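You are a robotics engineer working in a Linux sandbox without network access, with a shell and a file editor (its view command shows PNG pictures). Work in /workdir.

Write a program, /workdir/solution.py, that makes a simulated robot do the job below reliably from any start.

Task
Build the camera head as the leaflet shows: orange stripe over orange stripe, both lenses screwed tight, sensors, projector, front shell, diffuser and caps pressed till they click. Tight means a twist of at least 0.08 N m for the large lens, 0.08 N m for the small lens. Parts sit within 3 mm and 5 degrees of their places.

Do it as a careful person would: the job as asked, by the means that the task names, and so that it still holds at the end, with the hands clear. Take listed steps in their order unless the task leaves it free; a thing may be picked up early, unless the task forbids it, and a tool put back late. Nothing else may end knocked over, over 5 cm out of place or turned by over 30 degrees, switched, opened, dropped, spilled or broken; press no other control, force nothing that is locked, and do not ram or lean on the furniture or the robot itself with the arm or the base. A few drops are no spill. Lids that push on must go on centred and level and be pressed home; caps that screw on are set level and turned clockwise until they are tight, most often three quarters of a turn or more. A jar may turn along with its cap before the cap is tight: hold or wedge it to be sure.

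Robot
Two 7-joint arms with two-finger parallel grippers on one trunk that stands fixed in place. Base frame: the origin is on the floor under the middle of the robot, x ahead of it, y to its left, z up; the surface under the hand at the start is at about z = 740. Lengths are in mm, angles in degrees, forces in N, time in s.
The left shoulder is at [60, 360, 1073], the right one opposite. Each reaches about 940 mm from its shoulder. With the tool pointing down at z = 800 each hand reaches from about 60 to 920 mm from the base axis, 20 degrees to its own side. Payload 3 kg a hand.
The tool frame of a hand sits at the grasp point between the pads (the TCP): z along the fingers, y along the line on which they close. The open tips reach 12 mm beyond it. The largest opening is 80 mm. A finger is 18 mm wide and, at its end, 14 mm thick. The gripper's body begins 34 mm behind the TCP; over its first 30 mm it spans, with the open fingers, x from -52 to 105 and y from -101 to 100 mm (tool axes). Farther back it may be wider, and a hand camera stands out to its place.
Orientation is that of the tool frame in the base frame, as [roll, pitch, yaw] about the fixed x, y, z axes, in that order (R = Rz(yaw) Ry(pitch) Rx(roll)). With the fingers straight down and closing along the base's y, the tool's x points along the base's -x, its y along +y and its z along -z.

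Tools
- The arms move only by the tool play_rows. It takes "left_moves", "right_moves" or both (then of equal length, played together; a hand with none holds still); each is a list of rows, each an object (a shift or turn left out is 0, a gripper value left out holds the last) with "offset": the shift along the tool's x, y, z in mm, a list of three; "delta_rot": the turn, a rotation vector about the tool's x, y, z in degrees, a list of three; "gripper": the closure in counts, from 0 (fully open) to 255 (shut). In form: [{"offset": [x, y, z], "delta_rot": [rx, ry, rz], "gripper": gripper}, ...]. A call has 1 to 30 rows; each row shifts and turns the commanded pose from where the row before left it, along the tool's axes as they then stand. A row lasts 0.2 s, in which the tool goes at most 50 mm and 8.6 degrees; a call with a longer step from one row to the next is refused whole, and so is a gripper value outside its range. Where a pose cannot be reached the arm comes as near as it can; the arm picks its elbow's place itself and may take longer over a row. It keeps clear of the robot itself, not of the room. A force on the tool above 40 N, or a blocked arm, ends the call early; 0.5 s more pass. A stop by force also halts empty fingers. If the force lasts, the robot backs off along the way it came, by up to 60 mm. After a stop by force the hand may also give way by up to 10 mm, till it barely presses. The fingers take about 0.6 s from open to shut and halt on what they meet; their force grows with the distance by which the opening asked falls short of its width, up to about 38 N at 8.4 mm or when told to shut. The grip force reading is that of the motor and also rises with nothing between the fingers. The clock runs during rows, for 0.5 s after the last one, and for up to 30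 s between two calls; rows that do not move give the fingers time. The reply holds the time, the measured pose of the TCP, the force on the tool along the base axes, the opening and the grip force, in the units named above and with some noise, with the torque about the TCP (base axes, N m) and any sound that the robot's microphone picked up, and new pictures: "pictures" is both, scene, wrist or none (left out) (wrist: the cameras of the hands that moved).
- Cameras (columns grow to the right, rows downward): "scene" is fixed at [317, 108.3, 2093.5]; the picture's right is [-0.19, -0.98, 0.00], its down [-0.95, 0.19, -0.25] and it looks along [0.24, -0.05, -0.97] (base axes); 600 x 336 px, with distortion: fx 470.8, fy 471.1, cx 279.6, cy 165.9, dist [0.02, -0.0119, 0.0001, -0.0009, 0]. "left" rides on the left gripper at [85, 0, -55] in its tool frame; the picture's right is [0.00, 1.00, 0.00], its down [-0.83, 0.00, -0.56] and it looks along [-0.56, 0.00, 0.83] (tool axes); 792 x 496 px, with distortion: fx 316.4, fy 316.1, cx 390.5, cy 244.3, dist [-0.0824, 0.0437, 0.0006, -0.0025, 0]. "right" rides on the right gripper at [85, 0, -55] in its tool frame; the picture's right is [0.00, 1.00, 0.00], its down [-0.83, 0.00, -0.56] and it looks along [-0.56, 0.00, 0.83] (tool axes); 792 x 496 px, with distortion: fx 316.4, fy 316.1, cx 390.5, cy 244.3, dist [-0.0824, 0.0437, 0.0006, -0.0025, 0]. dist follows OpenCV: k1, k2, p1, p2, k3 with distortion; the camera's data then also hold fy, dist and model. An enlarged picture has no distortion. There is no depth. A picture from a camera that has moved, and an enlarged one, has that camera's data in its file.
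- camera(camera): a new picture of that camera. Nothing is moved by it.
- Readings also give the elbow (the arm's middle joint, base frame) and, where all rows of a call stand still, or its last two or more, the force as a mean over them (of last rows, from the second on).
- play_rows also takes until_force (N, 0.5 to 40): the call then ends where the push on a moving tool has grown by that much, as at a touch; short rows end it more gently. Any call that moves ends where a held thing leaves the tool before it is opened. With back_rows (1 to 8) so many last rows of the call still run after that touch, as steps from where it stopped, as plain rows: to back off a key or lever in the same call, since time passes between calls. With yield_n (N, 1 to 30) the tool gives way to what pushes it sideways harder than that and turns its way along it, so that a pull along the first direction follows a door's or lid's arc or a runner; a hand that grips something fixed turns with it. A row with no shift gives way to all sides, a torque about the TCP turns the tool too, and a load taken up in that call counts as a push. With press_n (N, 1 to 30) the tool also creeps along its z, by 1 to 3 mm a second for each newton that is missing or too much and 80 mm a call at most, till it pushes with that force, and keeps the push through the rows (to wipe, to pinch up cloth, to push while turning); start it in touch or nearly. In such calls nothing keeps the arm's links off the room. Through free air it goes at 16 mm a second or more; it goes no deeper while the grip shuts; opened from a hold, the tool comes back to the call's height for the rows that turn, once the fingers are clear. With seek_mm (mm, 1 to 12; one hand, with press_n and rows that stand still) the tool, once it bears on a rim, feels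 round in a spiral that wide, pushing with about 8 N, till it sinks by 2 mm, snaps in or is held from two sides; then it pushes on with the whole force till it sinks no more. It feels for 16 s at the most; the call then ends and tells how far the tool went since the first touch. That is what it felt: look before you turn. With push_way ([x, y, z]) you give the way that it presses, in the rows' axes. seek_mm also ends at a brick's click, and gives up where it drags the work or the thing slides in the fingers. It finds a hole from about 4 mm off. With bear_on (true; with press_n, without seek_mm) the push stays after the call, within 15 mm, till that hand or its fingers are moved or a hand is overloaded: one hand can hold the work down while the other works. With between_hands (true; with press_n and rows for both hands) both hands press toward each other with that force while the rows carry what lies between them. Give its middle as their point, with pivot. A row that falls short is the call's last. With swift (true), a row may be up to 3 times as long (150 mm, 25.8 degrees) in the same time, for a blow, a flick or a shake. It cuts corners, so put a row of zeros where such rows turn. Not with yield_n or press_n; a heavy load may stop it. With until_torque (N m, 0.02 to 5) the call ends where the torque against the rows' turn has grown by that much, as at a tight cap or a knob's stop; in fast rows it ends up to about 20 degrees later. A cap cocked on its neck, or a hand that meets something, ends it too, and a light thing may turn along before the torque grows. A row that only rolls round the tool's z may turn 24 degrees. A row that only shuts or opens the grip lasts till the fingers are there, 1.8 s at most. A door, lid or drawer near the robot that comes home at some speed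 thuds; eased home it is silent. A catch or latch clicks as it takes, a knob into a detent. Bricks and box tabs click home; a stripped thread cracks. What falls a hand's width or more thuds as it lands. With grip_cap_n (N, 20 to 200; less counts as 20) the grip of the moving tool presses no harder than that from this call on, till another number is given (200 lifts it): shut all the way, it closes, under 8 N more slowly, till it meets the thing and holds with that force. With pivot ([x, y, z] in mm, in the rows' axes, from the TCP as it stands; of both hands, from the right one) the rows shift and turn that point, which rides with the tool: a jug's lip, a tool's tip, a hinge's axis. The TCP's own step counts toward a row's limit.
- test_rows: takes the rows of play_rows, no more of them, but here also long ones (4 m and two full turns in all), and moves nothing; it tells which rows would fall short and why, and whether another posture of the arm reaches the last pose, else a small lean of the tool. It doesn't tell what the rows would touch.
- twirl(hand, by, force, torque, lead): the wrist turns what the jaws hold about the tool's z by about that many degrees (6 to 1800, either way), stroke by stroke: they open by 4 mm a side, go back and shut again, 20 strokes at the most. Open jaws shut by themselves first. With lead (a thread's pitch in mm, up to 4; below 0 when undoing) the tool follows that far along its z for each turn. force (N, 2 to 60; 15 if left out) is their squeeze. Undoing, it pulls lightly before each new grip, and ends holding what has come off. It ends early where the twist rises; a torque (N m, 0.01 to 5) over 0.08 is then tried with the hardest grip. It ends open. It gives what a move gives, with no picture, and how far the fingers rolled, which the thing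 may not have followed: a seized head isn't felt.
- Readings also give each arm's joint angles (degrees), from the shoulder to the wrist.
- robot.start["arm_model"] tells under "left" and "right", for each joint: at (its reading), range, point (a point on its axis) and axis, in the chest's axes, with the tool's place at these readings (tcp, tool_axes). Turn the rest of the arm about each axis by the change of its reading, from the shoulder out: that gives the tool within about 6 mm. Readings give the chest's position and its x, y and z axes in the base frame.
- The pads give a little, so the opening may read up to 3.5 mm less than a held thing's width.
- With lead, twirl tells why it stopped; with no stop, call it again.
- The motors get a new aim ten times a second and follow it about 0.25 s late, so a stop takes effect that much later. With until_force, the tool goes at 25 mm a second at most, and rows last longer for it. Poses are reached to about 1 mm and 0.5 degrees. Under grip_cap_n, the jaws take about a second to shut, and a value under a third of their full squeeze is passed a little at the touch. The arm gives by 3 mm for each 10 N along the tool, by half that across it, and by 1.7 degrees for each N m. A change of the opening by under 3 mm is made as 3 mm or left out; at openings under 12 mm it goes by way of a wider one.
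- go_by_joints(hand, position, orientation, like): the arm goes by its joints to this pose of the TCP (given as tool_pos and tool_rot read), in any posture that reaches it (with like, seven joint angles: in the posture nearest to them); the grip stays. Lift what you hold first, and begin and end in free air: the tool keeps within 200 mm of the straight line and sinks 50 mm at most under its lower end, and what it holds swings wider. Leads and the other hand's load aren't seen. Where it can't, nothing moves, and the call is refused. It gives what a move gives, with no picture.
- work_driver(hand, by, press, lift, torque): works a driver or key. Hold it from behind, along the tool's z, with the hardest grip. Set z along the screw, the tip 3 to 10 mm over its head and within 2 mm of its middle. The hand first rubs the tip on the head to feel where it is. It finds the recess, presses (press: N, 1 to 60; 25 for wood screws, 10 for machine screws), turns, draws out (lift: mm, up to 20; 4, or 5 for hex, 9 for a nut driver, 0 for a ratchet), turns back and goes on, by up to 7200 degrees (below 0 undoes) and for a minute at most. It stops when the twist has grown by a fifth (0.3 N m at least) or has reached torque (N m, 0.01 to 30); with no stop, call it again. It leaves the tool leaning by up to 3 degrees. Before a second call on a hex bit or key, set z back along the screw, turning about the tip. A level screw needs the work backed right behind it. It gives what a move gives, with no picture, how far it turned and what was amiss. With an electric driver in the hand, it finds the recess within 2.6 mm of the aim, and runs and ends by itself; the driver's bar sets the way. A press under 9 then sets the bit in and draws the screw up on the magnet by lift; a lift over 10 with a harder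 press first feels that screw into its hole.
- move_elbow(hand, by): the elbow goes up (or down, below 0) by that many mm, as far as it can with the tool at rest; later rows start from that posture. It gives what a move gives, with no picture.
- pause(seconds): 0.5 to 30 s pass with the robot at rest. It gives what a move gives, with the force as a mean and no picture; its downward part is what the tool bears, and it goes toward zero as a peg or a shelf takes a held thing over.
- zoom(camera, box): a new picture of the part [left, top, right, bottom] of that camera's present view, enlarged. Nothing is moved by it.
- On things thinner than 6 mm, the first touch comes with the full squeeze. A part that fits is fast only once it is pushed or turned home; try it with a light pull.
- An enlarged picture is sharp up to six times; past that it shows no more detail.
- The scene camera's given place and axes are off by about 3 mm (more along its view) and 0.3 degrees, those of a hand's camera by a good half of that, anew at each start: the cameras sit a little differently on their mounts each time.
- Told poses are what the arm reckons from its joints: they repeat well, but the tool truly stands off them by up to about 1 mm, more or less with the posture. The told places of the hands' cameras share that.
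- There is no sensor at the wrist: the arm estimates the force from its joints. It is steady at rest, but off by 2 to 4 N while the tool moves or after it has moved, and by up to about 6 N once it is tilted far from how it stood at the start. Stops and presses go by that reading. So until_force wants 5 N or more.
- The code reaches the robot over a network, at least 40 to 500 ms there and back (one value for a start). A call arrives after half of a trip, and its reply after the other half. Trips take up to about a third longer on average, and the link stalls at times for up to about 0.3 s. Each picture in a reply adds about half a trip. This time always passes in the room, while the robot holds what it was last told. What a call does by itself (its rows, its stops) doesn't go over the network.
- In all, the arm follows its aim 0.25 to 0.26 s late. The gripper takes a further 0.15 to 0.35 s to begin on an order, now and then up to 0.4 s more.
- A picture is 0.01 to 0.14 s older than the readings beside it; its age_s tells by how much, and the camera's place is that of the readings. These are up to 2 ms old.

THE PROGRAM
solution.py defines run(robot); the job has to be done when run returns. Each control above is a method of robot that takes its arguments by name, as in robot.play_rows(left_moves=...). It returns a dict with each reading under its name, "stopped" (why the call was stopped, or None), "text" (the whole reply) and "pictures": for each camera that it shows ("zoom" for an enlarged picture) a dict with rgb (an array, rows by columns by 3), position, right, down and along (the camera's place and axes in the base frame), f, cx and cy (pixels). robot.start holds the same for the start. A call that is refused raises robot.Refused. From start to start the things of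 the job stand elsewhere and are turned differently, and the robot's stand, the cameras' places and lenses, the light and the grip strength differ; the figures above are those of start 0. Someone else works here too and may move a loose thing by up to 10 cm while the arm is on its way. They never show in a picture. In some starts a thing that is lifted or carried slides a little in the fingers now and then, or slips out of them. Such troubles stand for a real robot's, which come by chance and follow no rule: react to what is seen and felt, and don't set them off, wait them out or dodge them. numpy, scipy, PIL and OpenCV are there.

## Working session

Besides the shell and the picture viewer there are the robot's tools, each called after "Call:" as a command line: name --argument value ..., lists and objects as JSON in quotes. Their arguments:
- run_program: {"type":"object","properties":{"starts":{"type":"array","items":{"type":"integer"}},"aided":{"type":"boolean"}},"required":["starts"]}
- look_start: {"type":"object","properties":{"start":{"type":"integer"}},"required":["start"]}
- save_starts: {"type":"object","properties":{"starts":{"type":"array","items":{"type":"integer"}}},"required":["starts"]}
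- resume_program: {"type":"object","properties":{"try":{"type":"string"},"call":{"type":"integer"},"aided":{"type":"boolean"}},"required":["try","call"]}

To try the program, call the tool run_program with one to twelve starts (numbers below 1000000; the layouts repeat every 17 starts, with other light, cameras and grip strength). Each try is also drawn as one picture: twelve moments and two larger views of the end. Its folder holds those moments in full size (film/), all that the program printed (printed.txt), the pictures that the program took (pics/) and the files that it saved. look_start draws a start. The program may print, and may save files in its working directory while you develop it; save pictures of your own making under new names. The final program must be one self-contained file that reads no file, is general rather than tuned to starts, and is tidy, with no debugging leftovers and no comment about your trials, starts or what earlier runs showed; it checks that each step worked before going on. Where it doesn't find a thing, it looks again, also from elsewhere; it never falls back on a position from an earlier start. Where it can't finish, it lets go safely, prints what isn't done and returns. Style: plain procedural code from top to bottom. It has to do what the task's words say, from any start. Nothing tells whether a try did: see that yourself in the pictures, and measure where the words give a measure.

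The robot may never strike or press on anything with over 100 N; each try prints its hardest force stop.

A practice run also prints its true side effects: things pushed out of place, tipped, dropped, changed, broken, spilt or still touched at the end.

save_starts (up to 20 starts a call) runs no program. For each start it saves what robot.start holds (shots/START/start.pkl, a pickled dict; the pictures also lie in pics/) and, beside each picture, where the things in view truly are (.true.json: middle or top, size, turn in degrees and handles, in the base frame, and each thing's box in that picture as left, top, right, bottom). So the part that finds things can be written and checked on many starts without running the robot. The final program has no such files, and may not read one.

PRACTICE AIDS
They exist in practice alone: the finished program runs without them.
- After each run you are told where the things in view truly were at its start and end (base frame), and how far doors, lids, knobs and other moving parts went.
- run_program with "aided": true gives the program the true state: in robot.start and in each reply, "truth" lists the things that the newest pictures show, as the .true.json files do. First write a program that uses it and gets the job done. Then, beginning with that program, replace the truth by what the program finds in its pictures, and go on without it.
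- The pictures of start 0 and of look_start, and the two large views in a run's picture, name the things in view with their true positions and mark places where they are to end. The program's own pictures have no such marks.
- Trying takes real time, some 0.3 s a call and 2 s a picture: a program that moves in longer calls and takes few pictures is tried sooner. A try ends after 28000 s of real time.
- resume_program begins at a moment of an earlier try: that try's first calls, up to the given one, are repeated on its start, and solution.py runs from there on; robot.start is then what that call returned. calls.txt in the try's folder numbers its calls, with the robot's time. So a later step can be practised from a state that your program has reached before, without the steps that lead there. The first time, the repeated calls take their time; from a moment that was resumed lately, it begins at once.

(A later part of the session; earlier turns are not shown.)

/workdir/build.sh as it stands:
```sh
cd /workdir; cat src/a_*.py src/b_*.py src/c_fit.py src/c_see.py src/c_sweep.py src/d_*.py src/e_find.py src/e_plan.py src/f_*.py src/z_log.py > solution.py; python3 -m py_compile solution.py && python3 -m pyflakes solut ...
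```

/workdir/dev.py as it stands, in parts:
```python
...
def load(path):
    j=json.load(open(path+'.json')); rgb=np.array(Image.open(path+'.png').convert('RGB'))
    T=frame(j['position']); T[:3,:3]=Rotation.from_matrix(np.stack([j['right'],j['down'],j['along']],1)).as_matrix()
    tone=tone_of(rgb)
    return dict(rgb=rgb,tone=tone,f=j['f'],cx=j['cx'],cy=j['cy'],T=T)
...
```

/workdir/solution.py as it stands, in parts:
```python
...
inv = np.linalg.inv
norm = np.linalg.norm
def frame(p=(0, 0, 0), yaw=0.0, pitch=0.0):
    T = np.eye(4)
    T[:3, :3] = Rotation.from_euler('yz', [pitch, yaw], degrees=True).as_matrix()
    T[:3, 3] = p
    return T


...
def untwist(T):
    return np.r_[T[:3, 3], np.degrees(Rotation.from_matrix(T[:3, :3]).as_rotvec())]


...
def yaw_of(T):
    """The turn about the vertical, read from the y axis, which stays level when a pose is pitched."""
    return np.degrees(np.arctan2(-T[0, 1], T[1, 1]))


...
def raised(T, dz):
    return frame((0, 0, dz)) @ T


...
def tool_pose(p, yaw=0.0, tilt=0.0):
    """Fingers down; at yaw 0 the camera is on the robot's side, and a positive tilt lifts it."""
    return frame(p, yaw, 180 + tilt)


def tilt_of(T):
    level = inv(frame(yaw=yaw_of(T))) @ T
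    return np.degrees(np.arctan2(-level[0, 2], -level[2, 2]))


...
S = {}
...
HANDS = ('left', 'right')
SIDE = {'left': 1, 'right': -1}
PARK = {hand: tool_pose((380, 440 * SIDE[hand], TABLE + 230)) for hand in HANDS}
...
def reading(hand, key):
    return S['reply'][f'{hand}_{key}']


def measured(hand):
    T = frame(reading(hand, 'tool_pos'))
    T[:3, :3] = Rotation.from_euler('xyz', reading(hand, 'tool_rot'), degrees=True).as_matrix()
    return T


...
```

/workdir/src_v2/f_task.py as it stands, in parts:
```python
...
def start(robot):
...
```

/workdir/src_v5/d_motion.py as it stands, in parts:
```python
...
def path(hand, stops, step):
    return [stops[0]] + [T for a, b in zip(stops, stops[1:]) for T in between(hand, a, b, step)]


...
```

```bash
cd /workdir; cat src/c_see.py; cat src/z_log.py; ls runs | tail -30
```

```text
# ---------------------------------------------------------------- finding the parts in a picture

TABLE_GREEN = np.array([92.0, 120.0, 101.0])
HUES = {'yellow': (-110, -66), 'orange': (-66, -24), 'red': (-24, 25), 'purple': (25, 88), 'blue': (112, 180)}


def colour_masks(rgb, table):
    """Where the picture shows each hue, white, dark, and anything at all but the table, which has the given colour."""
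    level = np.log(cv2.GaussianBlur(rgb.astype(np.float32), (0, 0), 0.8) + 6) - np.log(table + 6)
    tint = level[..., ::2] - level[..., 1:2]
    light = (level + np.log((table + 6) / (table[1] + 6))).max(2)
    chroma = tint - (0.24, 0.15)
    hue, vivid = np.degrees(np.arctan2(chroma[..., 1], chroma[..., 0])), norm(chroma, axis=2) > 0.17
    masks = {name: vivid & (light > -1.1) & (low <= hue) & (hue < high) for name, (low, high) in HUES.items()}
    masks['white'] = ~vivid & (light > 0.1)
    masks['dark'] = light < -0.45
    masks['thing'] = (norm(cv2.GaussianBlur(tint, (0, 0), 0.6), axis=2) > 0.16) | (light < -1.05) | (light > 0.45)
    return masks


def masks_of(pic):
    """The colour masks, taken against the green of the table as this picture shows it."""
    if 'masks' not in pic:
        rgb = cv2.blur(pic['rgb'], (5, 5))[::4, ::4].reshape(-1, 3).astype(float)
        tint = np.log((rgb[:, ::2] + 6) / (rgb[:, 1:2] + 6))
        green = (tint[:, 0] < -0.15) & (tint[:, 1] < -0.07) & (tint[:, 0] > -0.5)
        pic['masks'] = colour_masks(pic['rgb'], np.median(rgb[green], 0) if green.mean() > 0.02 else TABLE_GREEN)
    return pic['masks']


def pieces(mask, least):
    """The connected pieces of the mask, with small gaps closed, each as the (column, row) of its pixels."""
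    mask = cv2.morphologyEx(mask.astype(np.uint8), cv2.MORPH_CLOSE, np.ones((3, 3)))
    count, labels, stats, _ = cv2.connectedComponentsWithStats(mask)
    return [np.argwhere(labels == i)[:, ::-1] for i in range(1, count) if stats[i, cv2.CC_STAT_AREA] >= least]


def hull(uv):
    return cv2.convexHull(np.asarray(uv, np.float32))[:, 0]


def centre(polygon):
    m = cv2.moments(polygon)
    return np.array([m['m10'], m['m01']]) / max(m['m00'], 1e-6)


def area_of(pic, *polygons):
    mask = np.zeros(pic['rgb'].shape[:2], np.uint8)
    for polygon in polygons:
        cv2.fillConvexPoly(mask, np.rint(np.clip(polygon, -9999, 9999)).astype(np.int32), 1)
    return mask > 0


def mask_of(pic, solids, T, grow=0.0):
    solids = np.array(solids) + grow * np.array([0, 0, 1, 1, -1, 1, 0])
    return area_of(pic, *[hull(project(pic, apply(T, outline([solid])))) for solid in solids])


def steep(pic, uv):
    """Whether the camera looks down steeply enough at these pixels to tell places on the table."""
    return unit(on_plane(pic, uv, TABLE) - pic['T'][:3, 3])[..., 2] < -0.66


def shade(pic, polygon):
    """Tells things without a hue apart: the big shells are grey, small things black or silver by their rim."""
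    if cv2.contourArea(on_plane(pic, polygon, TABLE)[:, :2].astype(np.float32)) > 4000:
        return 'grey'
    middle = centre(polygon)
    rim = area_of(pic, middle + 0.92 * (polygon - middle)) & ~area_of(pic, middle + 0.76 * (polygon - middle))
    return 'black' if masks_of(pic)['dark'][rim].sum() > 0.6 * rim.sum() else 'silver'


def patches(pic, known):
    """The outlines of the things on the table, each with its colour, but for the known ones, each (solids, pose)."""
    masks = masks_of(pic)
    things = masks['thing'] & ~np.any([mask_of(pic, solids, T, 2) for solids, T in known], 0)
    hand = mask_of(pic, *pic['fingers'], 2)
    height, width = hand.shape
    for uv in pieces(things | hand, 60):
        at = uv[:, 1], uv[:, 0]
        if (uv < 2).any() or (uv > (width - 3, height - 3)).any() or hand[at].any() or not steep(pic, uv.mean(0)):
            continue
        whole, inside = hull(uv), np.zeros_like(hand)
        inside[at] = True
        shares = {colour: masks[colour][at].mean() for colour in HUES}
        main = max(shares, key=shares.get)
        yield whole, main if shares[main] > 0.35 else shade(pic, whole)
        # Things that touch in the picture come apart by their hues.
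        tinted = [(hull(piece), colour) for colour in HUES for piece in pieces(inside & masks[colour], 150)]
        tinted = [patch for patch in tinted if cv2.contourArea(patch[0]) < 0.6 * cv2.contourArea(whole)]
        if tinted:
            yield from tinted
            rest = inside & ~area_of(pic, *[polygon for polygon, _ in tinted])
            for piece in pieces(cv2.morphologyEx(rest.astype(np.uint8), cv2.MORPH_OPEN, np.ones((7, 7))), 150):
                yield hull(piece), shade(pic, hull(piece))


def rests(name):
    """The ways to rest on the table that give the part different outlines; the back shell is looked for upright."""
    turns = [(90, 0), (90, 90), (180, 0)][:0 if name == BASE else 1 + (PARTS[name]['turn'] > 90) + PARTS[name]['long']]
    return [frame()] + [resting(name, frame(pitch=pitch) @ frame(yaw=yaw)) for pitch, yaw in turns]


def match_outline(pic, polygon, name, rest):
    """By what share the part's outline covers the polygon at best, and its pose for that."""
    points = apply(rest, outline(solids_of(name)))
    if PARTS[name]['colour'] == 'silver' and upright(rest):
        points = points[points[:, 2] > points[:, 2].max() - 1]  # its sides mirror the table
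    z = TABLE + points[:, 2].mean()
    goal, area = on_plane(pic, centre(polygon), z), cv2.contourArea(polygon)

    def tried(yaw):
        T = frame((*goal[:2], TABLE), yaw)
        for _ in range(2):
            T[:3, 3] += goal - on_plane(pic, centre(hull(project(pic, apply(T, points)))), z)
        seen = hull(project(pic, apply(T, points)))
        common = cv2.intersectConvexConvex(seen, polygon)[0]
        return common / (area + cv2.contourArea(seen) - common), yaw, T @ rest

    if not 0.4 < area / cv2.contourArea(hull(project(pic, points + (*goal[:2], TABLE)))) < 2.5:
        return 0.0, frame()
    period = min(PARTS[name]['turn'], 180) if upright(rest) else 360
    best = max(map(tried, np.arange(0, period + 1, 10)), key=lambda t: t[0])
    if period:
        best = max(map(tried, best[1] + np.arange(-6, 7, 1.5)), key=lambda t: t[0])
    return best[0], best[2]


def fit_level(views, model, T, shift, turn, rise=0.002):
    """Fits a thing that rests on something level to the views, each (picture, covers): it may be shifted and turned."""
    axes = frame(apply(T, outline(model['solids'])).mean(0))
    return fit([(pic, model, covers) for pic, covers in views], T, (shift, shift, 0, 0, 0, turn),
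               (shift + 1, shift + 1, rise, 0.01, 0.01, turn + 1), axes)


def free_turn(name, T, turn):
    return turn if PARTS[name]['turn'] or lying(T) else 0


def mark_shows(pic, name, T):
    """How much more of the part's mark shows where it should than at the other end, from -1 to 1."""
    colour, solid = PARTS[name]['mark']
    places = [mask_of(pic, [solid], T @ frame(yaw=yaw)) for yaw in (0, 180)]
    here, there = [masks_of(pic)[colour][place].sum() / (place.sum() + 1) for place in places]
    return here - there


def merit(pic, name, T, matched, covers):
    """Of two poses that fit, the one that accounts for more edges is the right one."""
    return matched * visible_edges(pic, model_of(name), T, covers, T)[2].sum() ** 0.4


def recognise(pic, name, T, covers, shift, turn, either_way=True):
    """Fits the part near T, with either_way also reversed; gives its pose and the share of edges that match."""
    guesses = [T, reversed_pose(name, T)] if either_way else [T]
    fits = [fit_level([(pic, covers)], model_of(name), guess, shift, free_turn(name, T, turn)) for guess in guesses]
    if len(fits) == 1:
        return fits[0]
    if PARTS[name]['mark'] and upright(T):
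        return max(fits, key=lambda f: f[1] + 2 * mark_shows(pic, name, f[0]))
    return fits[int(merit(pic, name, *fits[1], covers) > 1.07 * merit(pic, name, *fits[0], covers))]


def recognise_any_rest(pic, name, T, covers):
    """Fits the part near T in all the ways in which it can rest on that level; gives the best as recognise does."""
    place = middle_of(name, T) - middle_of(name, resting(name, T))
    fits = [recognise(pic, name, frame(place, yaw) @ rest, covers, 6, 12, upright(rest)) for rest in rests(name)
            for yaw in range(0, min(PARTS[name]['turn'], 180) or 1 if upright(rest) else 360, 20)]
    return max(fits, key=lambda f: merit(pic, name, *f, covers))


def sightings(pic, names, known=()):
    """For each thing in the picture, which of these parts it may be: {name: (score, pose)}."""
    out, covers = [], [pic['fingers'], *known]
    for polygon, colour in patches(pic, known):
        may_be = {}
        for name in names:
            best = 0.0
            for rest in rests(name) if PARTS[name]['colour'] == colour or name == BASE else ():
                overlap, T = match_outline(pic, polygon, name, rest)
                if overlap > (0.85 if PARTS[name]['colour'] == 'grey' else 0.62):
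                    T, matched = recognise(pic, name, T, covers, 2, 14 if lying(T) else 5, lying(T) or PARTS[name]['mark'])
                    worth = overlap * merit(pic, name, T, matched, covers)
                    if overlap * matched > 0.3 and worth > best:
                        best, may_be[name] = worth, (overlap * matched, T)
        if may_be:
            out.append(may_be)
    return out


def identify(seen, names):
    """Shares the names out among the things that were sighted, one each; gives {name: (score, pose)}."""
    places, groups = [], []
    for may_be in seen:
        name = max(may_be, key=lambda n: may_be[n][0])
        place = middle_of(name, may_be[name][1])[:2]
        near = [i for i, p in enumerate(places) if norm(p - place) < 16]
        if near:
            groups[near[0]].append(may_be)
        else:
            places.append(place)
            groups.append([may_be])
    scores = np.array([[sum(m[n][0] for m in group if n in m) / (len(group) + 0.2) for n in names] for group in groups])
    out = {}
    for i, j in zip(*linear_sum_assignment(-scores.reshape(-1, len(names)))):
        if scores[i, j] > 0.3:
            poses = [m[names[j]] for m in groups[i] if names[j] in m]
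            stands = sum(score * (1 if upright(T) else -0.8) for score, T in poses) > 0
            out[names[j]] = max((p for p in poses if upright(p[1]) == stands), key=lambda p: p[0])
    return out


def white_edge(pic):
    """The edge nearest to the robot of anything big and white in the picture, as points on the table."""
    masks = masks_of(pic)
    edge = []
    for uv in pieces(masks['thing'] & ~mask_of(pic, *pic['fingers'], 4), 3000):
        white = on_plane(pic, uv[masks['white'][uv[:, 1], uv[:, 0]]], TABLE)[:, :2]
        white = white[(white[:, 0] > 650) & (norm(white - pic['T'][:2, 3], axis=1) < 480)]
        if len(white) > 1500:
            strip = np.rint(white[:, 1] / 6)
            edge += [white[strip == k][white[strip == k, 0].argmin()] for k in np.unique(strip)]
    return edge


def leaflet_from(edge):
    """Points on the leaflet, which leans away from the robot, and a list with its lower strip as (solids, pose).

    Its foot is the longest straight part of the white edge."""
    if len(edge) < 20:
        return np.zeros((0, 3)), []
    edge = np.array(edge)
    best = np.zeros(len(edge), bool)
    for yaw in np.arange(-35, 35.1, 0.5):
        depth = edge @ frame(yaw=yaw)[:2, 0]
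        near = np.abs(depth[:, None] - depth) < 4
        if near.sum(1).max() > best.sum():
            best, T = near[near.sum(1).argmax()], frame(yaw=yaw)
    depth, along = (edge[best] @ T[:2, :2]).T
    along = along[np.abs(along - np.median(along)) < 420]
    unseen = max(420 - np.ptp(along), 0)
    across = np.linspace(along.min() - unseen, along.max() + unseen, 45)
    front = [(0.48 * h, y, h) for h in range(0, 275, 10) for y in across]
    sides = [(x, y, h) for x in range(0, 200, 10) for h in range(0, min(2 * x, 275), 12) for y in across[[0, -1]]]
    T = T @ frame((depth.mean() - 4, 0, TABLE))
    strip = np.array([box(1, np.ptp(across) / 2, 0, 70, (2, across.mean()))])
    return apply(T, front + sides), [(strip, T @ frame(pitch=26))]


def log(*items, quiet=False, keep=None):
    if quiet:
        return
    out = []
    for v in items:
        if isinstance(v, np.ndarray) and v.shape == (4, 4):
            v = f'({v[0, 3]:.1f} {v[1, 3]:.1f} {v[2, 3]:.1f} y{yaw_of(v):.1f}' + (f' lean{lean_of(v):.0f})' if 3 < lean_of(v) < 170 else ')')
        elif isinstance(v, np.ndarray):
            v = '[' + ' '.join(f'{x:g}' for x in v.ravel() + 0.0) + ']'
        out.append(str(v))
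    if keep is not None:
        import pickle
        out.append(f"#{keep['n']}")
        pickle.dump(({k: v for k, v in keep.items() if k not in ('tone', 'masks', 'rgb')}, {k: v for k, v in S.items() if k in ('balance', 'at', 'fitted', 'held', 'lost', 'seen', 'taken at', 'paper', 'leaflet')}), open(f"kept{keep['n']}.pkl", 'wb'))
    if items[0] in ('=====',):
        import pickle
        pickle.dump({k: v for k, v in S.items() if k not in ('robot', 'reply')}, open(f"state_{int(S['reply']['clock'])}.pkl", 'wb'))
    with open('log.txt', 'a') as f:
        f.write(f"{S['reply']['clock']:.0f} " + ' '.join(out) + '\n')
045_start173
045_start174
045_start175
045_start176
045_start177
045_start178
045_start179
045_start180
045_start181
046_start182
046_start183
046_start184
046_start185
046_start186
046_start187
046_start188
046_start189
046_start190
046_start191
046_start192
046_start193
047_start186
048_start184
049_start184
050_start1
050_start12
050_start15
050_start4
050_start6
050_start9
```

```bash
cd /workdir; for s in 6 9 12; do echo "--- $s"; grep -n "set down\|wide\|stopped\|FLIP\|SLID\|CLINGS\|DROPPED" runs/050_start$s/log.txt | cut -c1-260 | head -32; done
```

```text
--- 6
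25:50 FLIP circuit board 70.6 right (521.4 14.1 740.0 y-25.4)
29:66 set down circuit board (520.8 -47.5 802.5 y96.1 lean90)
33:84 FLIP circuit board 34.0 right (520.8 -47.5 802.5 y96.1 lean90)
38:104 set down circuit board (520.0 -40.0 766.8 y96.2)
40:109 SLID circuit board [-0.8 -0.1 0.4 -0.1 0.5 -0.1] False
43:118 FLIPPED circuit board (520.0 -40.0 755.0 y96.2) -1.0000000000000007
70:259 FLIP front shell 75.6 right (603.0 -296.6 740.0 y-119.1)
74:287 set down front shell (538.7 -258.0 816.5 y-94.2 lean90)
76:292 SLID front shell [-0.8 -0.1 0.4 -0.1 0 0] False
79:302 FLIP front shell 34.2 right (538.7 -258.0 816.5 y-94.2 lean90)
83:318 set down front shell (540.0 -240.0 776.0 y-119.2)
85:323 SLID front shell [-0.9 0 0.6 0 0.8 0] False
88:333 FLIPPED front shell (540.0 -240.0 776.0 y-119.2) -1.0000000000000002
99:398 SLID front shell [-0.5 0.1 -1.2 -0.2 -0.1 0.2] True
100:400 set down front shell (371.0 -155.6 816.5 y-119.8 lean90)
105:417 wide left [-52 1.1 15.3 0 58 -0.5] 522 -16 (370.7 -156.3 954.0 y-119.8) [71.6, 51.2, 6.6, 66.0, -42.0, 109.2, -38.2] chest axes: [[1.0, 0.0, 0.0], [0.0, 1.0, 0.0], [0.0, 0.0, 1.0]]
106:418 wide left [-52 1.1 15.6 -0.1 58.1 -0.5] 522 -16 (370.7 -156.3 954.0 y-119.8) [71.7, 51.3, 6.5, 65.9, -42.1, 109.3, -38.2] chest axes: [[1.0, 0.0, 0.0], [0.0, 1.0, 0.0], [0.0, 0.0, 1.0]]
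108:420 wide left [-52 1.1 15.6 -0.1 58.1 -0.5] 522 -16 (370.7 -156.3 954.0 y-119.8) [71.7, 51.3, 6.5, 65.9, -42.1, 109.3, -38.2] chest axes: [[1.0, 0.0, 0.0], [0.0, 1.0, 0.0], [0.0, 0.0, 1.0]]
109:421 wide left [-52 1.1 15.6 -0.1 58.1 -0.5] 522 -16 (370.7 -156.3 954.0 y-119.8) [71.7, 51.3, 6.5, 65.9, -42.1, 109.3, -38.2] chest axes: [[1.0, 0.0, 0.0], [0.0, 1.0, 0.0], [0.0, 0.0, 1.0]]
111:423 wide left [-52 1.1 15.6 -0.1 58.1 -0.5] 522 -16 (370.7 -156.3 954.0 y-119.8) [71.7, 51.3, 6.5, 65.9, -42.1, 109.3, -38.2] chest axes: [[1.0, 0.0, 0.0], [0.0, 1.0, 0.0], [0.0, 0.0, 1.0]]
112:424 wide left [-52.1 1 15.6 -0.1 58.1 -0.5] 522 -16 (370.7 -156.3 954.0 y-119.8) [71.7, 51.3, 6.5, 65.9, -42.1, 109.3, -38.2] chest axes: [[1.0, 0.0, 0.0], [0.0, 1.0, 0.0], [0.0, 0.0, 1.0]]
114:426 wide left [-52.1 1 15.6 -0.1 58.1 -0.5] 522 -16 (370.7 -156.3 954.0 y-119.8) [71.7, 51.3, 6.5, 65.9, -42.1, 109.3, -38.2] chest axes: [[1.0, 0.0, 0.0], [0.0, 1.0, 0.0], [0.0, 0.0, 1.0]]
115:427 wide left [-52 1.1 15.6 -0.1 58.1 -0.5] 522 -16 (370.7 -156.3 954.0 y-119.8) [71.7, 51.3, 6.5, 65.9, -42.1, 109.3, -38.2] chest axes: [[1.0, 0.0, 0.0], [0.0, 1.0, 0.0], [0.0, 0.0, 1.0]]
117:429 wide left [-52 1.1 15.5 -0.1 58.1 -0.5] 522 -16 (370.7 -156.3 954.0 y-119.8) [71.7, 51.3, 6.5, 65.9, -42.1, 109.3, -38.2] chest axes: [[1.0, 0.0, 0.0], [0.0, 1.0, 0.0], [0.0, 0.0, 1.0]]
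118:430 wide left [-52.1 1 15.6 -0.1 58.1 -0.5] 522 -16 (370.7 -156.3 954.0 y-119.8) [71.7, 51.3, 6.5, 65.9, -42.1, 109.3, -38.2] chest axes: [[1.0, 0.0, 0.0], [0.0, 1.0, 0.0], [0.0, 0.0, 1.0]]
120:432 wide left [-52 1.1 15.6 -0.1 58.1 -0.5] 522 -16 (370.7 -156.3 954.0 y-119.8) [71.7, 51.3, 6.5, 65.9, -42.1, 109.3, -38.2] chest axes: [[1.0, 0.0, 0.0], [0.0, 1.0, 0.0], [0.0, 0.0, 1.0]]
121:433 wide left [-52 1.1 15.6 -0.1 58.1 -0.5] 522 -16 (370.7 -156.3 954.0 y-119.8) [71.7, 51.3, 6.5, 65.9, -42.1, 109.3, -38.2] chest axes: [[1.0, 0.0, 0.0], [0.0, 1.0, 0.0], [0.0, 0.0, 1.0]]
123:436 wide left [-52.1 1 15.6 -0.1 58.1 -0.5] 522 -16 (370.7 -156.3 954.0 y-119.8) [71.7, 51.3, 6.5, 65.9, -42.1, 109.3, -38.2] chest axes: [[1.0, 0.0, 0.0], [0.0, 1.0, 0.0], [0.0, 0.0, 1.0]]
124:436 wide left [-52 1.1 15.6 -0.1 58.1 -0.5] 522 -16 (370.7 -156.3 954.0 y-119.8) [71.7, 51.3, 6.5, 65.9, -42.1, 109.3, -38.2] chest axes: [[1.0, 0.0, 0.0], [0.0, 1.0, 0.0], [0.0, 0.0, 1.0]]
126:439 wide left [-52 1.1 15.6 -0.1 58.1 -0.5] 522 -16 (370.7 -156.3 954.0 y-119.8) [71.7, 51.3, 6.5, 65.9, -42.1, 109.3, -38.2] chest axes: [[1.0, 0.0, 0.0], [0.0, 1.0, 0.0], [0.0, 0.0, 1.0]]
127:440 wide left [-52 1.1 15.6 -0.1 58.1 -0.5] 522 -16 (370.7 -156.3 954.0 y-119.8) [71.7, 51.3, 6.5, 65.9, -42.1, 109.3, -38.2] chest axes: [[1.0, 0.0, 0.0], [0.0, 1.0, 0.0], [0.0, 0.0, 1.0]]
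129:442 wide left [-52 1.1 15.6 -0.1 58.1 -0.5] 522 -16 (370.7 -156.3 954.0 y-119.8) [71.7, 51.3, 6.5, 65.9, -42.1, 109.3, -38.2] chest axes: [[1.0, 0.0, 0.0], [0.0, 1.0, 0.0], [0.0, 0.0, 1.0]]
--- 9
25:47 FLIP circuit board 128.1 left (642.2 417.4 740.0 y11.8)
31:68 set down circuit board (440.0 60.0 740.0 y-38.2)
32:71 stopped stopped in row 11 (left hand): the held thing left the tool; the commanded pose is now the measured one
33:71 DROPPED circuit board 0.0 (529.4 216.4 810.7 y-16.3) (643.0 416.3 779.3 y11.8)
40:96 FLIP circuit board 57.5 left (551.4 259.7 740.0 y-5.6)
44:124 set down circuit board (442.7 27.0 802.5 y69.3 lean90)
48:139 FLIP circuit board 34.2 left (442.7 27.0 802.5 y69.3 lean90)
53:158 set down circuit board (440.0 20.0 767.5 y44.5)
57:171 FLIPPED circuit board (440.0 20.0 755.0 y44.5) -0.9999999999999996
87:311 FLIP front shell 38.8 left (490.4 -180.4 740.0 y-107.5)
92:344 set down front shell (472.2 -146.7 816.5 y-132.6 lean90)
96:358 FLIP front shell 34.1 left (472.2 -146.7 816.5 y-132.6 lean90)
97:362 wide left [-49.6 -2.1 11.2 1 58.6 0.4] 578 -34 (447.3 -173.8 954.0 y-132.6) [114.6, 87.5, -84.7, 72.6, 27.3, 88.3, -87.2] chest axes: [[1.0, 0.0, 0.0], [0.0, 1.0, -0.0001], [0.0, 0.0001, 1.0]]
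98:363 wide left [-49.5 -2.1 11.2 1 58.8 0.4] 578 -34 (447.3 -173.8 954.0 y-132.6) [114.6, 87.6, -84.7, 72.6, 27.3, 88.3, -87.2] chest axes: [[1.0, 0.0, 0.0], [0.0, 1.0, 0.0], [0.0, 0.0, 1.0]]
99:363 FLIP front shell 69.1 left (472.2 -146.7 816.5 y-132.6 lean90)
100:363 wide left [-32.3 -648.9 27.2 -66.2 30.6 118.6] 263 31 (380.0 440.0 970.0 y-0.0) [114.6, 87.6, -84.7, 72.6, 27.3, 88.3, -87.2] chest axes: [[1.0, 0.0, 0.0], [0.0, 1.0, 0.0], [0.0, 0.0, 1.0]]
101:364 wide left [-29.7 -632.9 23.7 -61.7 29.7 116.6] 263 31 (380.0 440.0 970.0 y-0.0) [116.2, 89.2, -88.1, 76.2, 33.0, 90.2, -88.0] chest axes: [[1.0, 0.0, 0.0], [0.0, 1.0, 0.0], [0.0, 0.0, 1.0]]
102:366 wide left [-39.2 -14.6 7.9 2 55.8 -3.5] 578 -34 (447.3 -173.8 954.0 y-132.6) [116.2, 89.1, -88.0, 76.2, 32.9, 90.1, -88.0] chest axes: [[1.0, 0.0, 0.0], [0.0, 1.0, 0.0], [0.0, 0.0, 1.0]]
103:366 wide left [-39.1 -14.6 7.9 2 55.8 -3.5] 578 -34 (447.3 -173.8 954.0 y-132.6) [116.2, 89.1, -88.0, 76.2, 32.9, 90.1, -88.0] chest axes: [[1.0, 0.0, 0.0], [0.0, 1.0, 0.0], [0.0, 0.0, 1.0]]
104:366 FLIP front shell 104.5 left (472.2 -146.7 816.5 y-132.6 lean90)
106:367 wide left [-30.1 -632.8 23.9 -61.6 29.7 116.5] 263 31 (380.0 440.0 970.0 y-0.0) [116.2, 89.1, -88.0, 76.2, 32.9, 90.1, -88.0] chest axes: [[1.0, 0.0, 0.0], [0.0, 1.0, 0.0], [0.0, 0.0, 1.0]]
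107:368 wide left [-30.1 -632.7 23.9 -61.6 29.7 116.5] 263 31 (380.0 440.0 970.0 y-0.0) [116.2, 89.1, -88.0, 76.2, 32.9, 90.1, -88.0] chest axes: [[1.0, 0.0, 0.0], [0.0, 1.0, 0.0], [0.0, 0.0, 1.0]]
108:370 wide left [-57.8 -14.6 9.8 2 55.8 -3.5] 575 -35 (460.0 -160.0 955.9 y-132.6) [116.2, 89.1, -88.0, 76.2, 32.9, 90.1, -88.0] chest axes: [[1.0, 0.0, 0.0], [0.0, 1.0, 0.0], [0.0, 0.0, 1.0]]
109:370 wide left [-57.8 -14.6 9.8 2 55.8 -3.5] 575 -35 (460.0 -160.0 955.9 y-132.6) [116.2, 89.1, -88.0, 76.2, 32.9, 90.1, -88.0] chest axes: [[1.0, 0.0, 0.0], [0.0, 1.0, 0.0], [0.0, 0.0, 1.0]]
111:373 wide left [-30.1 -632.7 23.9 -61.6 29.7 116.5] 263 31 (380.0 440.0 970.0 y-0.0) [116.2, 89.1, -88.0, 76.3, 32.9, 90.1, -88.0] chest axes: [[1.0, 0.0, 0.0], [0.0, 1.0, 0.0], [0.0, 0.0, 1.0]]
112:374 wide left [-30.1 -632.7 23.9 -61.6 29.7 116.5] 263 31 (380.0 440.0 970.0 y-0.0) [116.2, 89.1, -88.0, 76.3, 32.9, 90.1, -88.0] chest axes: [[1.0, 0.0, 0.0], [0.0, 1.0, 0.0], [0.0, 0.0, 1.0]]
113:374 wide right [298.7 -125.6 -15.2 -0.8 -0.4 44.9] 421 -26 (497.2 -119.5 955.9 y47.4) [-16.3, -29.9, 5.4, 164.3, 5.1, 45.8, -17.7] chest axes: [[1.0, 0.0, 0.0], [0.0, 1.0, -0.0001], [0.0, 0.0001, 1.0]]
114:375 wide right [298.4 -125.6 -15.2 -1 -0.6 44.8] 421 -26 (497.2 -119.5 955.9 y47.4) [-16.2, -29.9, 5.3, 164.2, 5.2, 45.8, -17.9] chest axes: [[1.0, 0.0, 0.0], [0.0, 1.0, 0.0], [0.0, 0.0, 1.0]]
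116:378 wide right [180.8 242.7 -15.3 -0.1 -1.5 134.4] 354 59 (419.5 -122.8 955.9 y137.4) [-16.1, -29.9, 5.2, 164.2, 5.3, 45.6, -18.3] chest axes: [[1.0, 0.0, 0.0], [0.0, 1.0, 0.0], [0.0, 0.0, 1.0]]
117:378 wide right [180.8 242.7 -15.3 -0.1 -1.5 134.4] 354 59 (419.5 -122.8 955.9 y137.4) [-16.1, -29.9, 5.2, 164.2, 5.3, 45.6, -18.3] chest axes: [[1.0, 0.0, 0.0], [0.0, 1.0, 0.0], [0.0, 0.0, 1.0]]
119:383 wide left [69.7 -57.2 9 -41.7 45 78.5] 629 54 (500.5 -197.2 955.9 y-42.6) [115.9, 89.1, -88.0, 75.8, 32.6, 90.6, -87.8] chest axes: [[1.0, 0.0, 0.0], [0.0, 1.0, 0.0], [0.0, 0.0, 1.0]]
120:384 wide left [69.6 -57.3 9 -41.7 45 78.5] 629 54 (500.5 -197.2 955.9 y-42.6) [115.9, 89.1, -88.0, 75.8, 32.6, 90.6, -87.8] chest axes: [[1.0, 0.0, 0.0], [0.0, 1.0, 0.0], [0.0, 0.0, 1.0]]
--- 12
25:49 FLIP circuit board 49.7 right (460.8 184.0 740.0 y119.2)
34:91 FLIP circuit board 50.1 right (424.4 124.0 740.0 y135.4)
38:116 SLID circuit board [0 0 0 -0.1 1.5 -0.1] True
39:118 set down circuit board (422.6 -227.0 802.5 y110.4 lean90)
41:123 SLID circuit board [-0.6 0 -0.2 0 -1.4 0] False
44:132 FLIP circuit board 34.6 right (422.6 -227.0 802.5 y110.4 lean90)
48:148 set down circuit board (420.0 -220.0 766.6 y135.2)
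52:163 FLIPPED circuit board (420.0 -220.0 755.0 y135.2) -1.0000000000000002
79:294 FLIP front shell 39.8 right (597.9 -448.8 740.0 y-92.4)
83:323 set down front shell (406.9 63.4 816.5 y-67.3 lean90)
87:342 FLIP front shell 33.9 right (406.9 63.4 816.5 y-67.3 lean90)
88:344 wide right [-22.8 0.3 17.9 -0.4 57.9 -0.1] 501 11 (381.2 125.0 954.0 y112.7) [42.7, 53.5, 43.3, 75.0, -59.6, 119.4, -24.5] chest axes: [[1.0, 0.0, 0.0], [0.0, 1.0, 0.0], [0.0, 0.0, 1.0]]
89:345 wide right [-22.8 0.2 17.8 -0.4 57.9 -0.1] 501 11 (381.2 125.0 954.0 y112.7) [42.8, 53.6, 43.3, 75.0, -59.6, 119.5, -24.6] chest axes: [[1.0, 0.0, 0.0], [0.0, 1.0, 0.0], [0.0, 0.0, 1.0]]
90:345 FLIP front shell 68.9 right (406.9 63.4 816.5 y-67.3 lean90)
91:347 wide right [-22.8 0.2 17.8 -0.4 57.9 -0.1] 501 11 (381.2 125.0 954.0 y112.7) [42.8, 53.6, 43.3, 75.0, -59.6, 119.5, -24.6] chest axes: [[1.0, 0.0, 0.0], [0.0, 1.0, 0.0], [0.0, 0.0, 1.0]]
92:348 wide right [-22.8 0.2 17.8 -0.4 57.9 -0.1] 501 11 (381.2 125.0 954.0 y112.7) [42.8, 53.6, 43.3, 75.0, -59.6, 119.5, -24.6] chest axes: [[1.0, 0.0, 0.0], [0.0, 1.0, 0.0], [0.0, 0.0, 1.0]]
93:348 FLIP front shell 103.9 right (406.9 63.4 816.5 y-67.3 lean90)
95:350 wide right [-16.5 0.2 19.7 -0.4 57.9 -0.1] 505 11 (378.8 130.7 955.9 y112.7) [42.8, 53.6, 43.3, 75.0, -59.6, 119.5, -24.6] chest axes: [[1.0, 0.0, 0.0], [0.0, 1.0, 0.0], [0.0, 0.0, 1.0]]
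96:351 wide right [-16.5 0.2 19.7 -0.4 57.9 -0.1] 505 11 (378.8 130.7 955.9 y112.7) [42.8, 53.6, 43.3, 75.0, -59.6, 119.5, -24.6] chest axes: [[1.0, 0.0, 0.0], [0.0, 1.0, 0.0], [0.0, 0.0, 1.0]]
98:354 wide right [7.8 585.9 33.8 56 37.8 -101.7] 263 -31 (380.0 -440.0 970.0 y-0.0) [42.8, 53.6, 43.3, 75.0, -59.6, 119.5, -24.6] chest axes: [[1.0, 0.0, 0.0], [0.0, 1.0, 0.0], [0.0, 0.0, 1.0]]
103:375 set down front shell (386.9 123.4 816.5 y-67.4 lean90)
107:387 FLIP front shell 39.7 right (386.9 123.4 816.5 y-67.4 lean90)
112:410 SLID front shell [0.2 -0.1 -1.3 0.3 -0.3 -0.1] True
113:412 set down front shell (380.0 140.0 776.0 y-17.0)
114:416 wide right [94.6 1.1 -56.2 -1.6 -3.4 1.1] 515 54 (321.7 157.8 793.9 y162.7 lean122) [86.7, 26.0, -10.9, 115.7, -58.4, 63.6, -44.7] chest axes: [[1.0, 0.0, 0.0001], [0.0, 1.0, 0.0], [-0.0001, 0.0, 1.0]]
118:428 FLIPPED front shell (380.0 140.0 776.0 y-17.0) -0.9999999999999997
119:432 wide right [116.1 -20.5 86.9 94.4 9.9 -134.1] 589 -104 (400.0 195.0 905.0 y-0.0 lean168) [91.0, 34.9, -8.4, 111.9, -59.3, 66.3, -37.5] chest axes: [[1.0, 0.0, 0.0], [0.0, 1.0, 0.0], [0.0, 0.0, 1.0]]
120:433 wide right [116.1 -20.5 86.9 94.3 9.9 -134] 589 -104 (400.0 195.0 905.0 y-0.0 lean168) [91.0, 34.9, -8.4, 111.9, -59.3, 66.3, -37.5] chest axes: [[1.0, 0.0, 0.0], [0.0, 1.0, 0.0], [0.0, 0.0, 1.0]]
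121:434 wide right [165.1 34.5 97.3 94.3 9.9 -134] 576 -97 (450.0 140.0 905.0 y-0.0 lean168) [91.0, 34.9, -8.4, 111.9, -59.3, 66.3, -37.5] chest axes: [[1.0, 0.0, 0.0], [0.0, 1.0, 0.0], [0.0, 0.0, 1.0]]
122:435 wide right [165 34.5 97.3 94.3 9.9 -134] 576 -97 (450.0 140.0 905.0 y-0.0 lean168) [91.0, 34.9, -8.4, 111.9, -59.3, 66.3, -37.5] chest axes: [[1.0, 0.0, 0.0], [0.0, 1.0, 0.0], [0.0, 0.0, 1.0]]
123:437 wide right [116.2 89.5 87 94.3 9.9 -134] 502 -98 (400.0 85.0 905.0 y-0.0 lean168) [91.0, 34.9, -8.4, 111.9, -59.3, 66.3, -37.5] chest axes: [[1.0, 0.0, 0.0], [0.0, 1.0, 0.0], [0.0, 0.0, 1.0]]
124:438 wide right [116.2 89.5 87 94.3 9.9 -134] 502 -98 (400.0 85.0 905.0 y-0.0 lean168) [91.0, 34.9, -8.4, 111.9, -59.3, 66.3, -37.5] chest axes: [[1.0, 0.0, 0.0], [0.0, 1.0, 0.0], [0.0, 0.0, 1.0]]
```

```bash
cd /workdir; ls runs/050_start6 | head -30 | tr '\n' ' '; grep -n " 41[5-9]\.\| 41[5-9] " runs/050_start6/calls.txt | head -8 | cut -c1-400; sed -n 100,105p runs/050_start6/log.txt | cut -c1-200; grep -h "wide" runs/04[56]_*/log.txt runs/03[138]_*/log.txt runs/042_*/log.txt | cut -c1-170 | head -30
```

```text
calls.txt film film.png kept10.pkl kept11.pkl kept12.pkl kept13.pkl kept14.pkl kept15.pkl kept16.pkl kept17.pkl kept18.pkl kept19.pkl kept20.pkl kept21.pkl kept22.pkl kept23.pkl kept24.pkl kept25.pkl kept26.pkl kept27.pkl kept28.pkl kept29.pkl kept30.pkl kept31.pkl kept32.pkl kept33.pkl kept34.pkl kept35.pkl kept36.pkl 214:214 416.2 s play_rows
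215:215 417.3 s play_rows
216:216 418.2 s play_rows
217:217 419.2 s play_rows
400 set down front shell (371.0 -155.6 816.5 y-119.8 lean90)
404 in hand 0.94 0.93 [-0.37 0.33 0.01] #61
413 lifted 0.6 2.0
413 clings? 0.81 [0.23 0.16] #62
415 plan front shell True 33.9 left (0, 58)
417 wide left [-52 1.1 15.3 0 58 -0.5] 522 -16 (370.7 -156.3 954.0 y-119.8) [71.6, 51.2, 6.6, 66.0, -42.0, 109.2, -38.2] chest axes: [[1.0, 0.0, 0.0], [0.0, 1.0, 0.0], [0.0, 0.0, 1.0]]
690 wide right [-0.4 -0.4 -4.9 0.3 0.1 -0.1] 478 26 (519.9 -39.7 788.6 y105.4) [-6.8, 38.8, 39.5, 121.3, -43.9, 34.9, -41.3] chest axes: [[1.0, 0.0, 0.0003], [0.0, 1.0, 0
691 wide right [-0.7 -1.1 -4.8 -0.1 0.1 -0.1] 478 26 (519.9 -39.7 788.6 y105.4) [-6.9, 39.1, 39.7, 120.9, -43.5, 35.4, -41.8] chest axes: [[1.0, 0.0, 0.0005], [0.0, 1.0, 
699 wide left [1.7 1.1 -16.9 -0.1 0.4 -0.2] 656 -102 (686.0 -33.5 791.8 y-179.0) [33.4, 53.7, -1.7, 75.5, 1.7, 50.6, -147.5] chest axes: [[1.0, 0.0, 0.0008], [0.0, 1.0, -
739 wide left [-1.3 -0.7 -17.1 0.1 -0.4 0.1] 657 78 (687.2 -34.1 792.0 y0.9) [53.5, 59.0, -30.5, 73.9, 31.9, 55.3, 18.0] stops so far: 1, the hardest at 40 N
822 wide right [0.8 -0.2 -17.6 -0.1 0.6 0.1] 622 108 (686.5 -34.4 791.6 y-179.3) [2.9, 52.6, 30.7, 86.3, -32.6, 49.6, -135.6] stops so far: 2, the hardest at 42 N
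956 wide right [-11.4 -69.5 -0.1 0.1 0.2 -20.2] 698 -87 (747.5 20.9 870.0 y-13.1) [163.9, -88.0, -92.0, 67.9, -87.2, 89.0, 44.6] chest axes: [[1.0, -0.0001, -0.0001], [0.
957 wide right [-11.5 -69.8 -0.4 0.1 0.2 -20.3] 698 -87 (747.5 20.9 870.0 y-13.1) [163.8, -88.0, -92.1, 67.9, -87.2, 89.0, 44.5] chest axes: [[1.0, 0.0, 0.0], [0.0, 1.0, 
123 wide right [42.8 -16.6 -140.1 -0.4 0.1 4.2] 647 -41 (382.3 298.9 829.5 y68.1) [38.1, 34.4, 30.0, 89.5, -18.4, 61.2, 8.8] chest axes: [[1.0, 0.0001, 0.0], [-0.0001, 1.
124 wide right [43 -16.9 -140.5 -0.4 0 4.3] 647 -41 (382.3 298.9 829.5 y68.1) [38.1, 34.3, 30.0, 89.6, -18.3, 61.1, 8.8] chest axes: [[1.0, 0.0, 0.0], [0.0, 1.0, 0.0], [0
669 wide left [-0.8 1 -14.1 1.2 -0.5 0.3] 615 16 (621.8 -60.7 829.2 y-65.7) [60.5, 48.1, -30.0, 87.7, 29.7, 52.4, -45.8] stops so far: 2, the hardest at 40 N
450 wide right [-4.3 -1.3 -14.4 3.8 -0.9 0.8] 536 -21 (560.1 0.2 778.3 y60.0) [52.1, 37.6, -15.7, 111.9, 12.5, 30.0, -30.1] chest axes: [[1.0, 0.0, 0.0008], [0.0, 1.0, 0.
172 wide left [1.6 -0.1 4.1 -0.2 0.6 0] 508 82 (539.1 2.3 841.9 y0.2) [23.3, 28.9, 13.5, 117.0, -11.0, 35.2, 44.4] chest axes: [[1.0, 0.0, 0.0], [0.0, 1.0, 0.0], [0.0, 0.
610 wide left [16.3 30.2 3.9 0.2 0 -0.1] 697 71 (729.3 35.0 875.0 y-0.0 lean168) [163.7, -89.2, -88.9, 65.4, -80.3, 99.0, 50.1] chest axes: [[1.0, 0.0001, 0.0], [-0.0001,
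611 wide left [16.3 30.6 3.7 0.1 0 -0.2] 697 71 (729.3 35.0 875.0 y-0.0 lean168) [163.7, -89.1, -89.0, 65.3, -80.3, 99.0, 50.1] chest axes: [[1.0, 0.0, 0.0], [0.0, 1.0, 0
612 wide left [-14 92.8 -2.8 0.1 0 -0.2] 697 76 (697.7 -27.9 875.0 y-0.0 lean168) [163.6, -89.1, -89.0, 65.6, -80.3, 99.0, 50.2] chest axes: [[1.0, 0.0, 0.0], [0.0, 1.0, 
613 wide left [-13.3 92 -2.4 0.1 0 -0.2] 697 76 (697.7 -27.9 875.0 y-0.0 lean168) [163.6, -89.1, -89.0, 65.7, -80.3, 98.9, 50.4] chest axes: [[1.0, 0.0, 0.0], [0.0, 1.0, 
615 wide left [-70.7 54.1 81 0.2 -0.3 -0.6] 661 75 (660.0 12.4 1000.0 y-0.0 lean168) [163.5, -82.8, -93.2, 65.6, -73.1, 97.6, 50.2] chest axes: [[1.0, -0.0001, 0.0001], [
616 wide left [-45.9 35.8 52.8 0.2 -0.3 -0.6] 661 75 (660.0 12.4 1000.0 y-0.0 lean168) [163.4, -80.4, -91.4, 68.3, -71.1, 99.2, 53.3] chest axes: [[1.0, 0.0, -0.0001], [0
621 wide left [17.2 33.3 4.3 0.1 0.3 0.1] 698 71 (729.2 34.5 905.0 y-0.0 lean168) [163.7, -82.3, -94.2, 65.3, -71.9, 97.5, 49.1] chest axes: [[1.0, -0.0001, 0.0], [0.0001
622 wide left [17.1 33.3 4.2 0.1 0.3 0.1] 698 71 (729.2 34.5 905.0 y-0.0 lean168) [163.6, -83.7, -92.1, 65.2, -74.0, 98.6, 49.4] chest axes: [[1.0, 0.0, -0.0001], [0.0, 1
623 wide left [-13.5 94.5 -2.3 0.2 0.2 0.2] 699 76 (697.6 -28.4 905.0 y-0.0 lean168) [163.8, -85.1, -90.2, 65.0, -76.1, 99.8, 49.7] chest axes: [[1.0, 0.0, 0.0], [0.0, 1.
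623 wide left [-12.5 93.9 -2.1 0.1 0.2 0.1] 699 76 (697.6 -28.4 905.0 y-0.0 lean168) [163.8, -85.1, -90.2, 65.2, -76.0, 99.8, 49.8] chest axes: [[1.0, 0.0, 0.0], [0.0, 1.
625 wide left [-331.1 -374.1 50.9 0.2 12.1 0.2] 263 31 (380.0 440.0 970.0 y-0.0) [163.9, -84.0, -89.7, 64.7, -75.4, 100.6, 49.7] chest axes: [[1.0, 0.0, 0.0], [0.0, 1.0, 
195 wide right [125.2 -13.1 -140.6 -0.2 0.4 13] 693 -28 (339.2 368.0 829.5 y85.7) [36.8, 30.1, 32.9, 96.9, -18.3, 58.9, 3.2] chest axes: [[1.0, 0.0001, 0.0], [-0.0001, 1.
196 wide right [125.7 -13.5 -140.7 -0.2 0.2 13.1] 693 -28 (339.2 368.0 829.5 y85.7) [36.7, 30.0, 32.9, 97.2, -18.4, 58.6, 3.3] chest axes: [[1.0, 0.0, 0.0], [0.0, 1.0, 0.
197 wide right [125.7 -13.4 -140.7 -0.2 0.2 13.1] 693 -28 (339.2 368.0 829.5 y85.7) [36.7, 30.0, 32.9, 97.2, -18.4, 58.6, 3.3] chest axes: [[1.0, 0.0, 0.0], [0.0, 1.0, 0.
198 wide right [125.7 -13.5 -140.7 -0.2 0.2 13.1] 693 -28 (339.2 368.0 829.5 y85.7) [36.7, 30.0, 32.9, 97.2, -18.4, 58.6, 3.3] chest axes: [[1.0, 0.0, 0.0], [0.0, 1.0, 0.
200 wide right [125.7 -13.4 -137.9 -0.2 0.2 13.1] 692 -28 (339.2 368.0 832.3 y85.7) [36.7, 30.0, 32.9, 97.2, -18.4, 58.6, 3.3] chest axes: [[1.0, 0.0, 0.0], [0.0, 1.0, 0.
201 wide right [125.7 -13.4 -137.9 -0.2 0.2 13.1] 692 -28 (339.2 368.0 832.3 y85.7) [36.7, 30.0, 32.9, 97.2, -18.4, 58.6, 3.3] chest axes: [[1.0, 0.0, 0.0], [0.0, 1.0, 0.
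202 wide right [125.7 -13.5 -140.7 -0.2 0.2 13.1] 693 -28 (339.2 368.0 829.5 y85.7) [36.7, 30.0, 32.9, 97.2, -18.4, 58.6, 3.3] chest axes: [[1.0, 0.0, 0.0], [0.0, 1.0, 0.
```

```bash
cd /workdir; python3 - <<'E'
import pickle, json
s=pickle.load(open('shots/0/start.pkl','rb')) if __import__('os').path.exists('shots/0/start.pkl') else None
print(json.dumps(s['arm_model'],default=str)[:2500])
E
cat res.sh; cat x_resume.py
```

```text
{"left": {"at": [6.51, -4.49, 4.01, 132.2, 0.42, 52.37, 10.34], "range": [[-164.0, 164.0], [-99.0, 99.0], [-164.0, 164.0], [6.0, 174.0], [-164.0, 164.0], [-33.0, 179.0], [-209.0, 119.0]], "point": [[60.0, 360.0, 0.0], [60.0, 360.0, 0.0], [35.4, 362.8, 315.0], [116.3, 347.8, 321.5], [464.7, 284.1, 151.8], [464.7, 284.1, 151.8], [551.1, 268.4, 44.7]], "axis": [[0.0, 0.0, -1.0], [0.1134, 0.9936, 0.0], [0.0778, -0.0089, -0.9969], [0.1824, 0.9832, 0.0055], [-0.7783, 0.141, 0.6118], [0.178, 0.984, -0.0003], [0.0015, 0.0, 1.0]], "slides": [false, false, false, false, false, false, false], "tcp": [551.0, 268.4, -55.3], "tool_axes": [[-1.0, -0.0016, 0.0015], [-0.0016, 1.0, 0.0], [-0.0015, 0.0, -1.0]]}, "right": {"at": [6.12, 3.62, 4.92, 123.2, -0.39, 53.18, 11.27], "range": [[-164.0, 164.0], [-99.0, 99.0], [-164.0, 164.0], [6.0, 174.0], [-164.0, 164.0], [-33.0, 179.0], [-209.0, 119.0]], "point": [[60.0, -360.0, 0.0], [60.0, -360.0, 0.0], [79.8, -357.9, 315.4], [160.6, -342.1, 310.2], [510.8, -273.0, 146.1], [510.8, -273.0, 146.1], [597.1, -255.8, 39.2]], "axis": [[0.0, 0.0, 1.0], [-0.1066, 0.9943, 0.0], [0.0628, 0.0067, 0.998], [-0.1913, 0.9815, 0.0054], [0.7852, 0.1563, -0.5992], [-0.1953, 0.9807, 0.0], [0.0002, 0.0, -1.0]], "slides": [false, false, false, false, false, false, false], "tcp": [597.1, -255.8, -60.8], "tool_axes": [[-1.0, 0.0001, -0.0002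], [0.0001, 1.0, 0.0], [0.0002, 0.0, -1.0]]}}
# res.sh RUN KEPT [steps] [extra file]: build a solution.py that goes on from that kept picture of the run
cd /workdir; sh build.sh; cat x_resume.py >> solution.py
echo "RUN, STATE, KEPT, PLACE, STEPS = '$1', -1, $2, (), ${3:-1}" >> solution.py; [ -n "$4" ] && cat $4 >> solution.py; python3 -m py_compile solution.py


def run(robot):
    import pickle, glob, json
    d = '/workdir/runs/' + RUN
    S.update(pickle.load(open(sorted(glob.glob(d + '/state_*.pkl'), key=lambda f: int(f.split('_')[-1][:-4]))[STATE], 'rb')))
    S.update(pickle.load(open(f'{d}/kept{KEPT}.pkl', 'rb'))[1])
    S.setdefault('paper', [])
    start = dict(robot.start)
    start['pictures'] = {h: dict(json.load(open(f'{d}/pics/000_{h}.json')), rgb=np.zeros((496, 792, 3))) for h in HANDS}
    for h in HANDS:
        start[f'{h}_joint angles'] = [6.5, -4.5, 4.0, 132.2, 0.4, 52.4, 10.3]

    class Proxy:
        def __getattr__(self, k):
            return start if k == 'start' else getattr(robot, k)
    S.update({'robot': Proxy(), 'reply': robot.start, 'n': 0, 'held': None, 'parked': set(), 'failed': []})
    S['aim'] = {h: measured(h) for h in HANDS}
    S['lost'] = {S['step']}
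    if PLACE:
        S['at'][S['step']] = frame((*PLACE, TABLE))
    if 'extra' in globals():
        extra(d)
    for name in [n for n in PARTS if n not in S['fitted']][:STEPS]:
        S['step'], S['failed'] = name, []
        ok = build_in(name)
        print(name, ok)
        if not ok:
            break
        S['fitted'].append(name)
    for h in HANDS:
        park(h)
```

```bash
cd /workdir; cat > x_stuck.py <<'E'


def run(robot):
    S.update({'robot': robot, 'reply': robot.start, 'held': None, 'clicked': False})
    S['aim'] = {h: measured(h) for h in HANDS}
    S['shoulder'] = {h: np.array([60, 360 * SIDE[h], 1073.0]) for h in HANDS}
    hand = max(HANDS, key=lambda h: norm((measured(h) - PARK[h])[:3, 3]))
    T = measured(hand)
    print(hand, T.round(2), reading(hand, 'joint angles'), reading(hand, 'elbow'), tilt_of(T))
    def rows_to(goal):
        poses = path(hand, [measured(hand), goal], 30)
        return [{'offset': d[:3].tolist(), 'delta_rot': d[3:].tolist()} for d in [untwist(inv(a) @ b) for a, b in zip(poses, poses[1:])]]
    for label, goal in (('up', raised(T, 30)), ('down', raised(T, -20)), ('level', tool_pose(T[:3, 3], yaw_of(T))), ('fwd', frame((30, 0, 0)) @ T), ('side', frame((0, 30 * SIDE[hand], 0)) @ T)):
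        r = robot.test_rows(**{hand + '_moves': rows_to(goal)})
        print(label, '->', r['text'][:500])
    r = robot.play_rows(**{hand + '_moves': rows_to(raised(T, 30))})
    S['reply'] = r
    print('play up', r['stopped'], r['text'][:300], (measured(hand) - T)[:3, 3])
    try:
        r = robot.go_by_joints(hand=hand, position=PARK[hand][:3, 3].tolist(), orientation=[180, 0, 180], like=[6.5, -4.5, 4.0, 132.2, 0.4, 52.4, 10.3])
        S['reply'] = r
        print('joints', r['stopped'], r['text'][:300], measured(hand)[:3, 3])
    except robot.Refused as e:
        print('refused', e)
E
sh build.sh; cat x_stuck.py >> solution.py; sed -n 208,216p runs/050_start6/calls.txt; grep -n " 35[6-9]\.\| 36[0-2]\." runs/050_start9/calls.txt;  grep -n " 34[0-4]\." runs/050_start12/calls.txt
```

```text
208 408.4 s play_rows
209 409.3 s play_rows
210 410.8 s play_rows
211 412.8 s play_rows
212 413.0 s zoom
213 414.7 s play_rows
214 416.2 s play_rows
215 417.3 s play_rows
216 418.2 s play_rows
194:194 356.0 s play_rows
195:195 356.0 s zoom
196:196 357.5 s play_rows
197:197 358.8 s play_rows
198:198 361.8 s play_rows
199:199 362.6 s play_rows
178:178 341.5 s play_rows
179:179 342.9 s play_rows
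180:180 344.1 s play_rows
```

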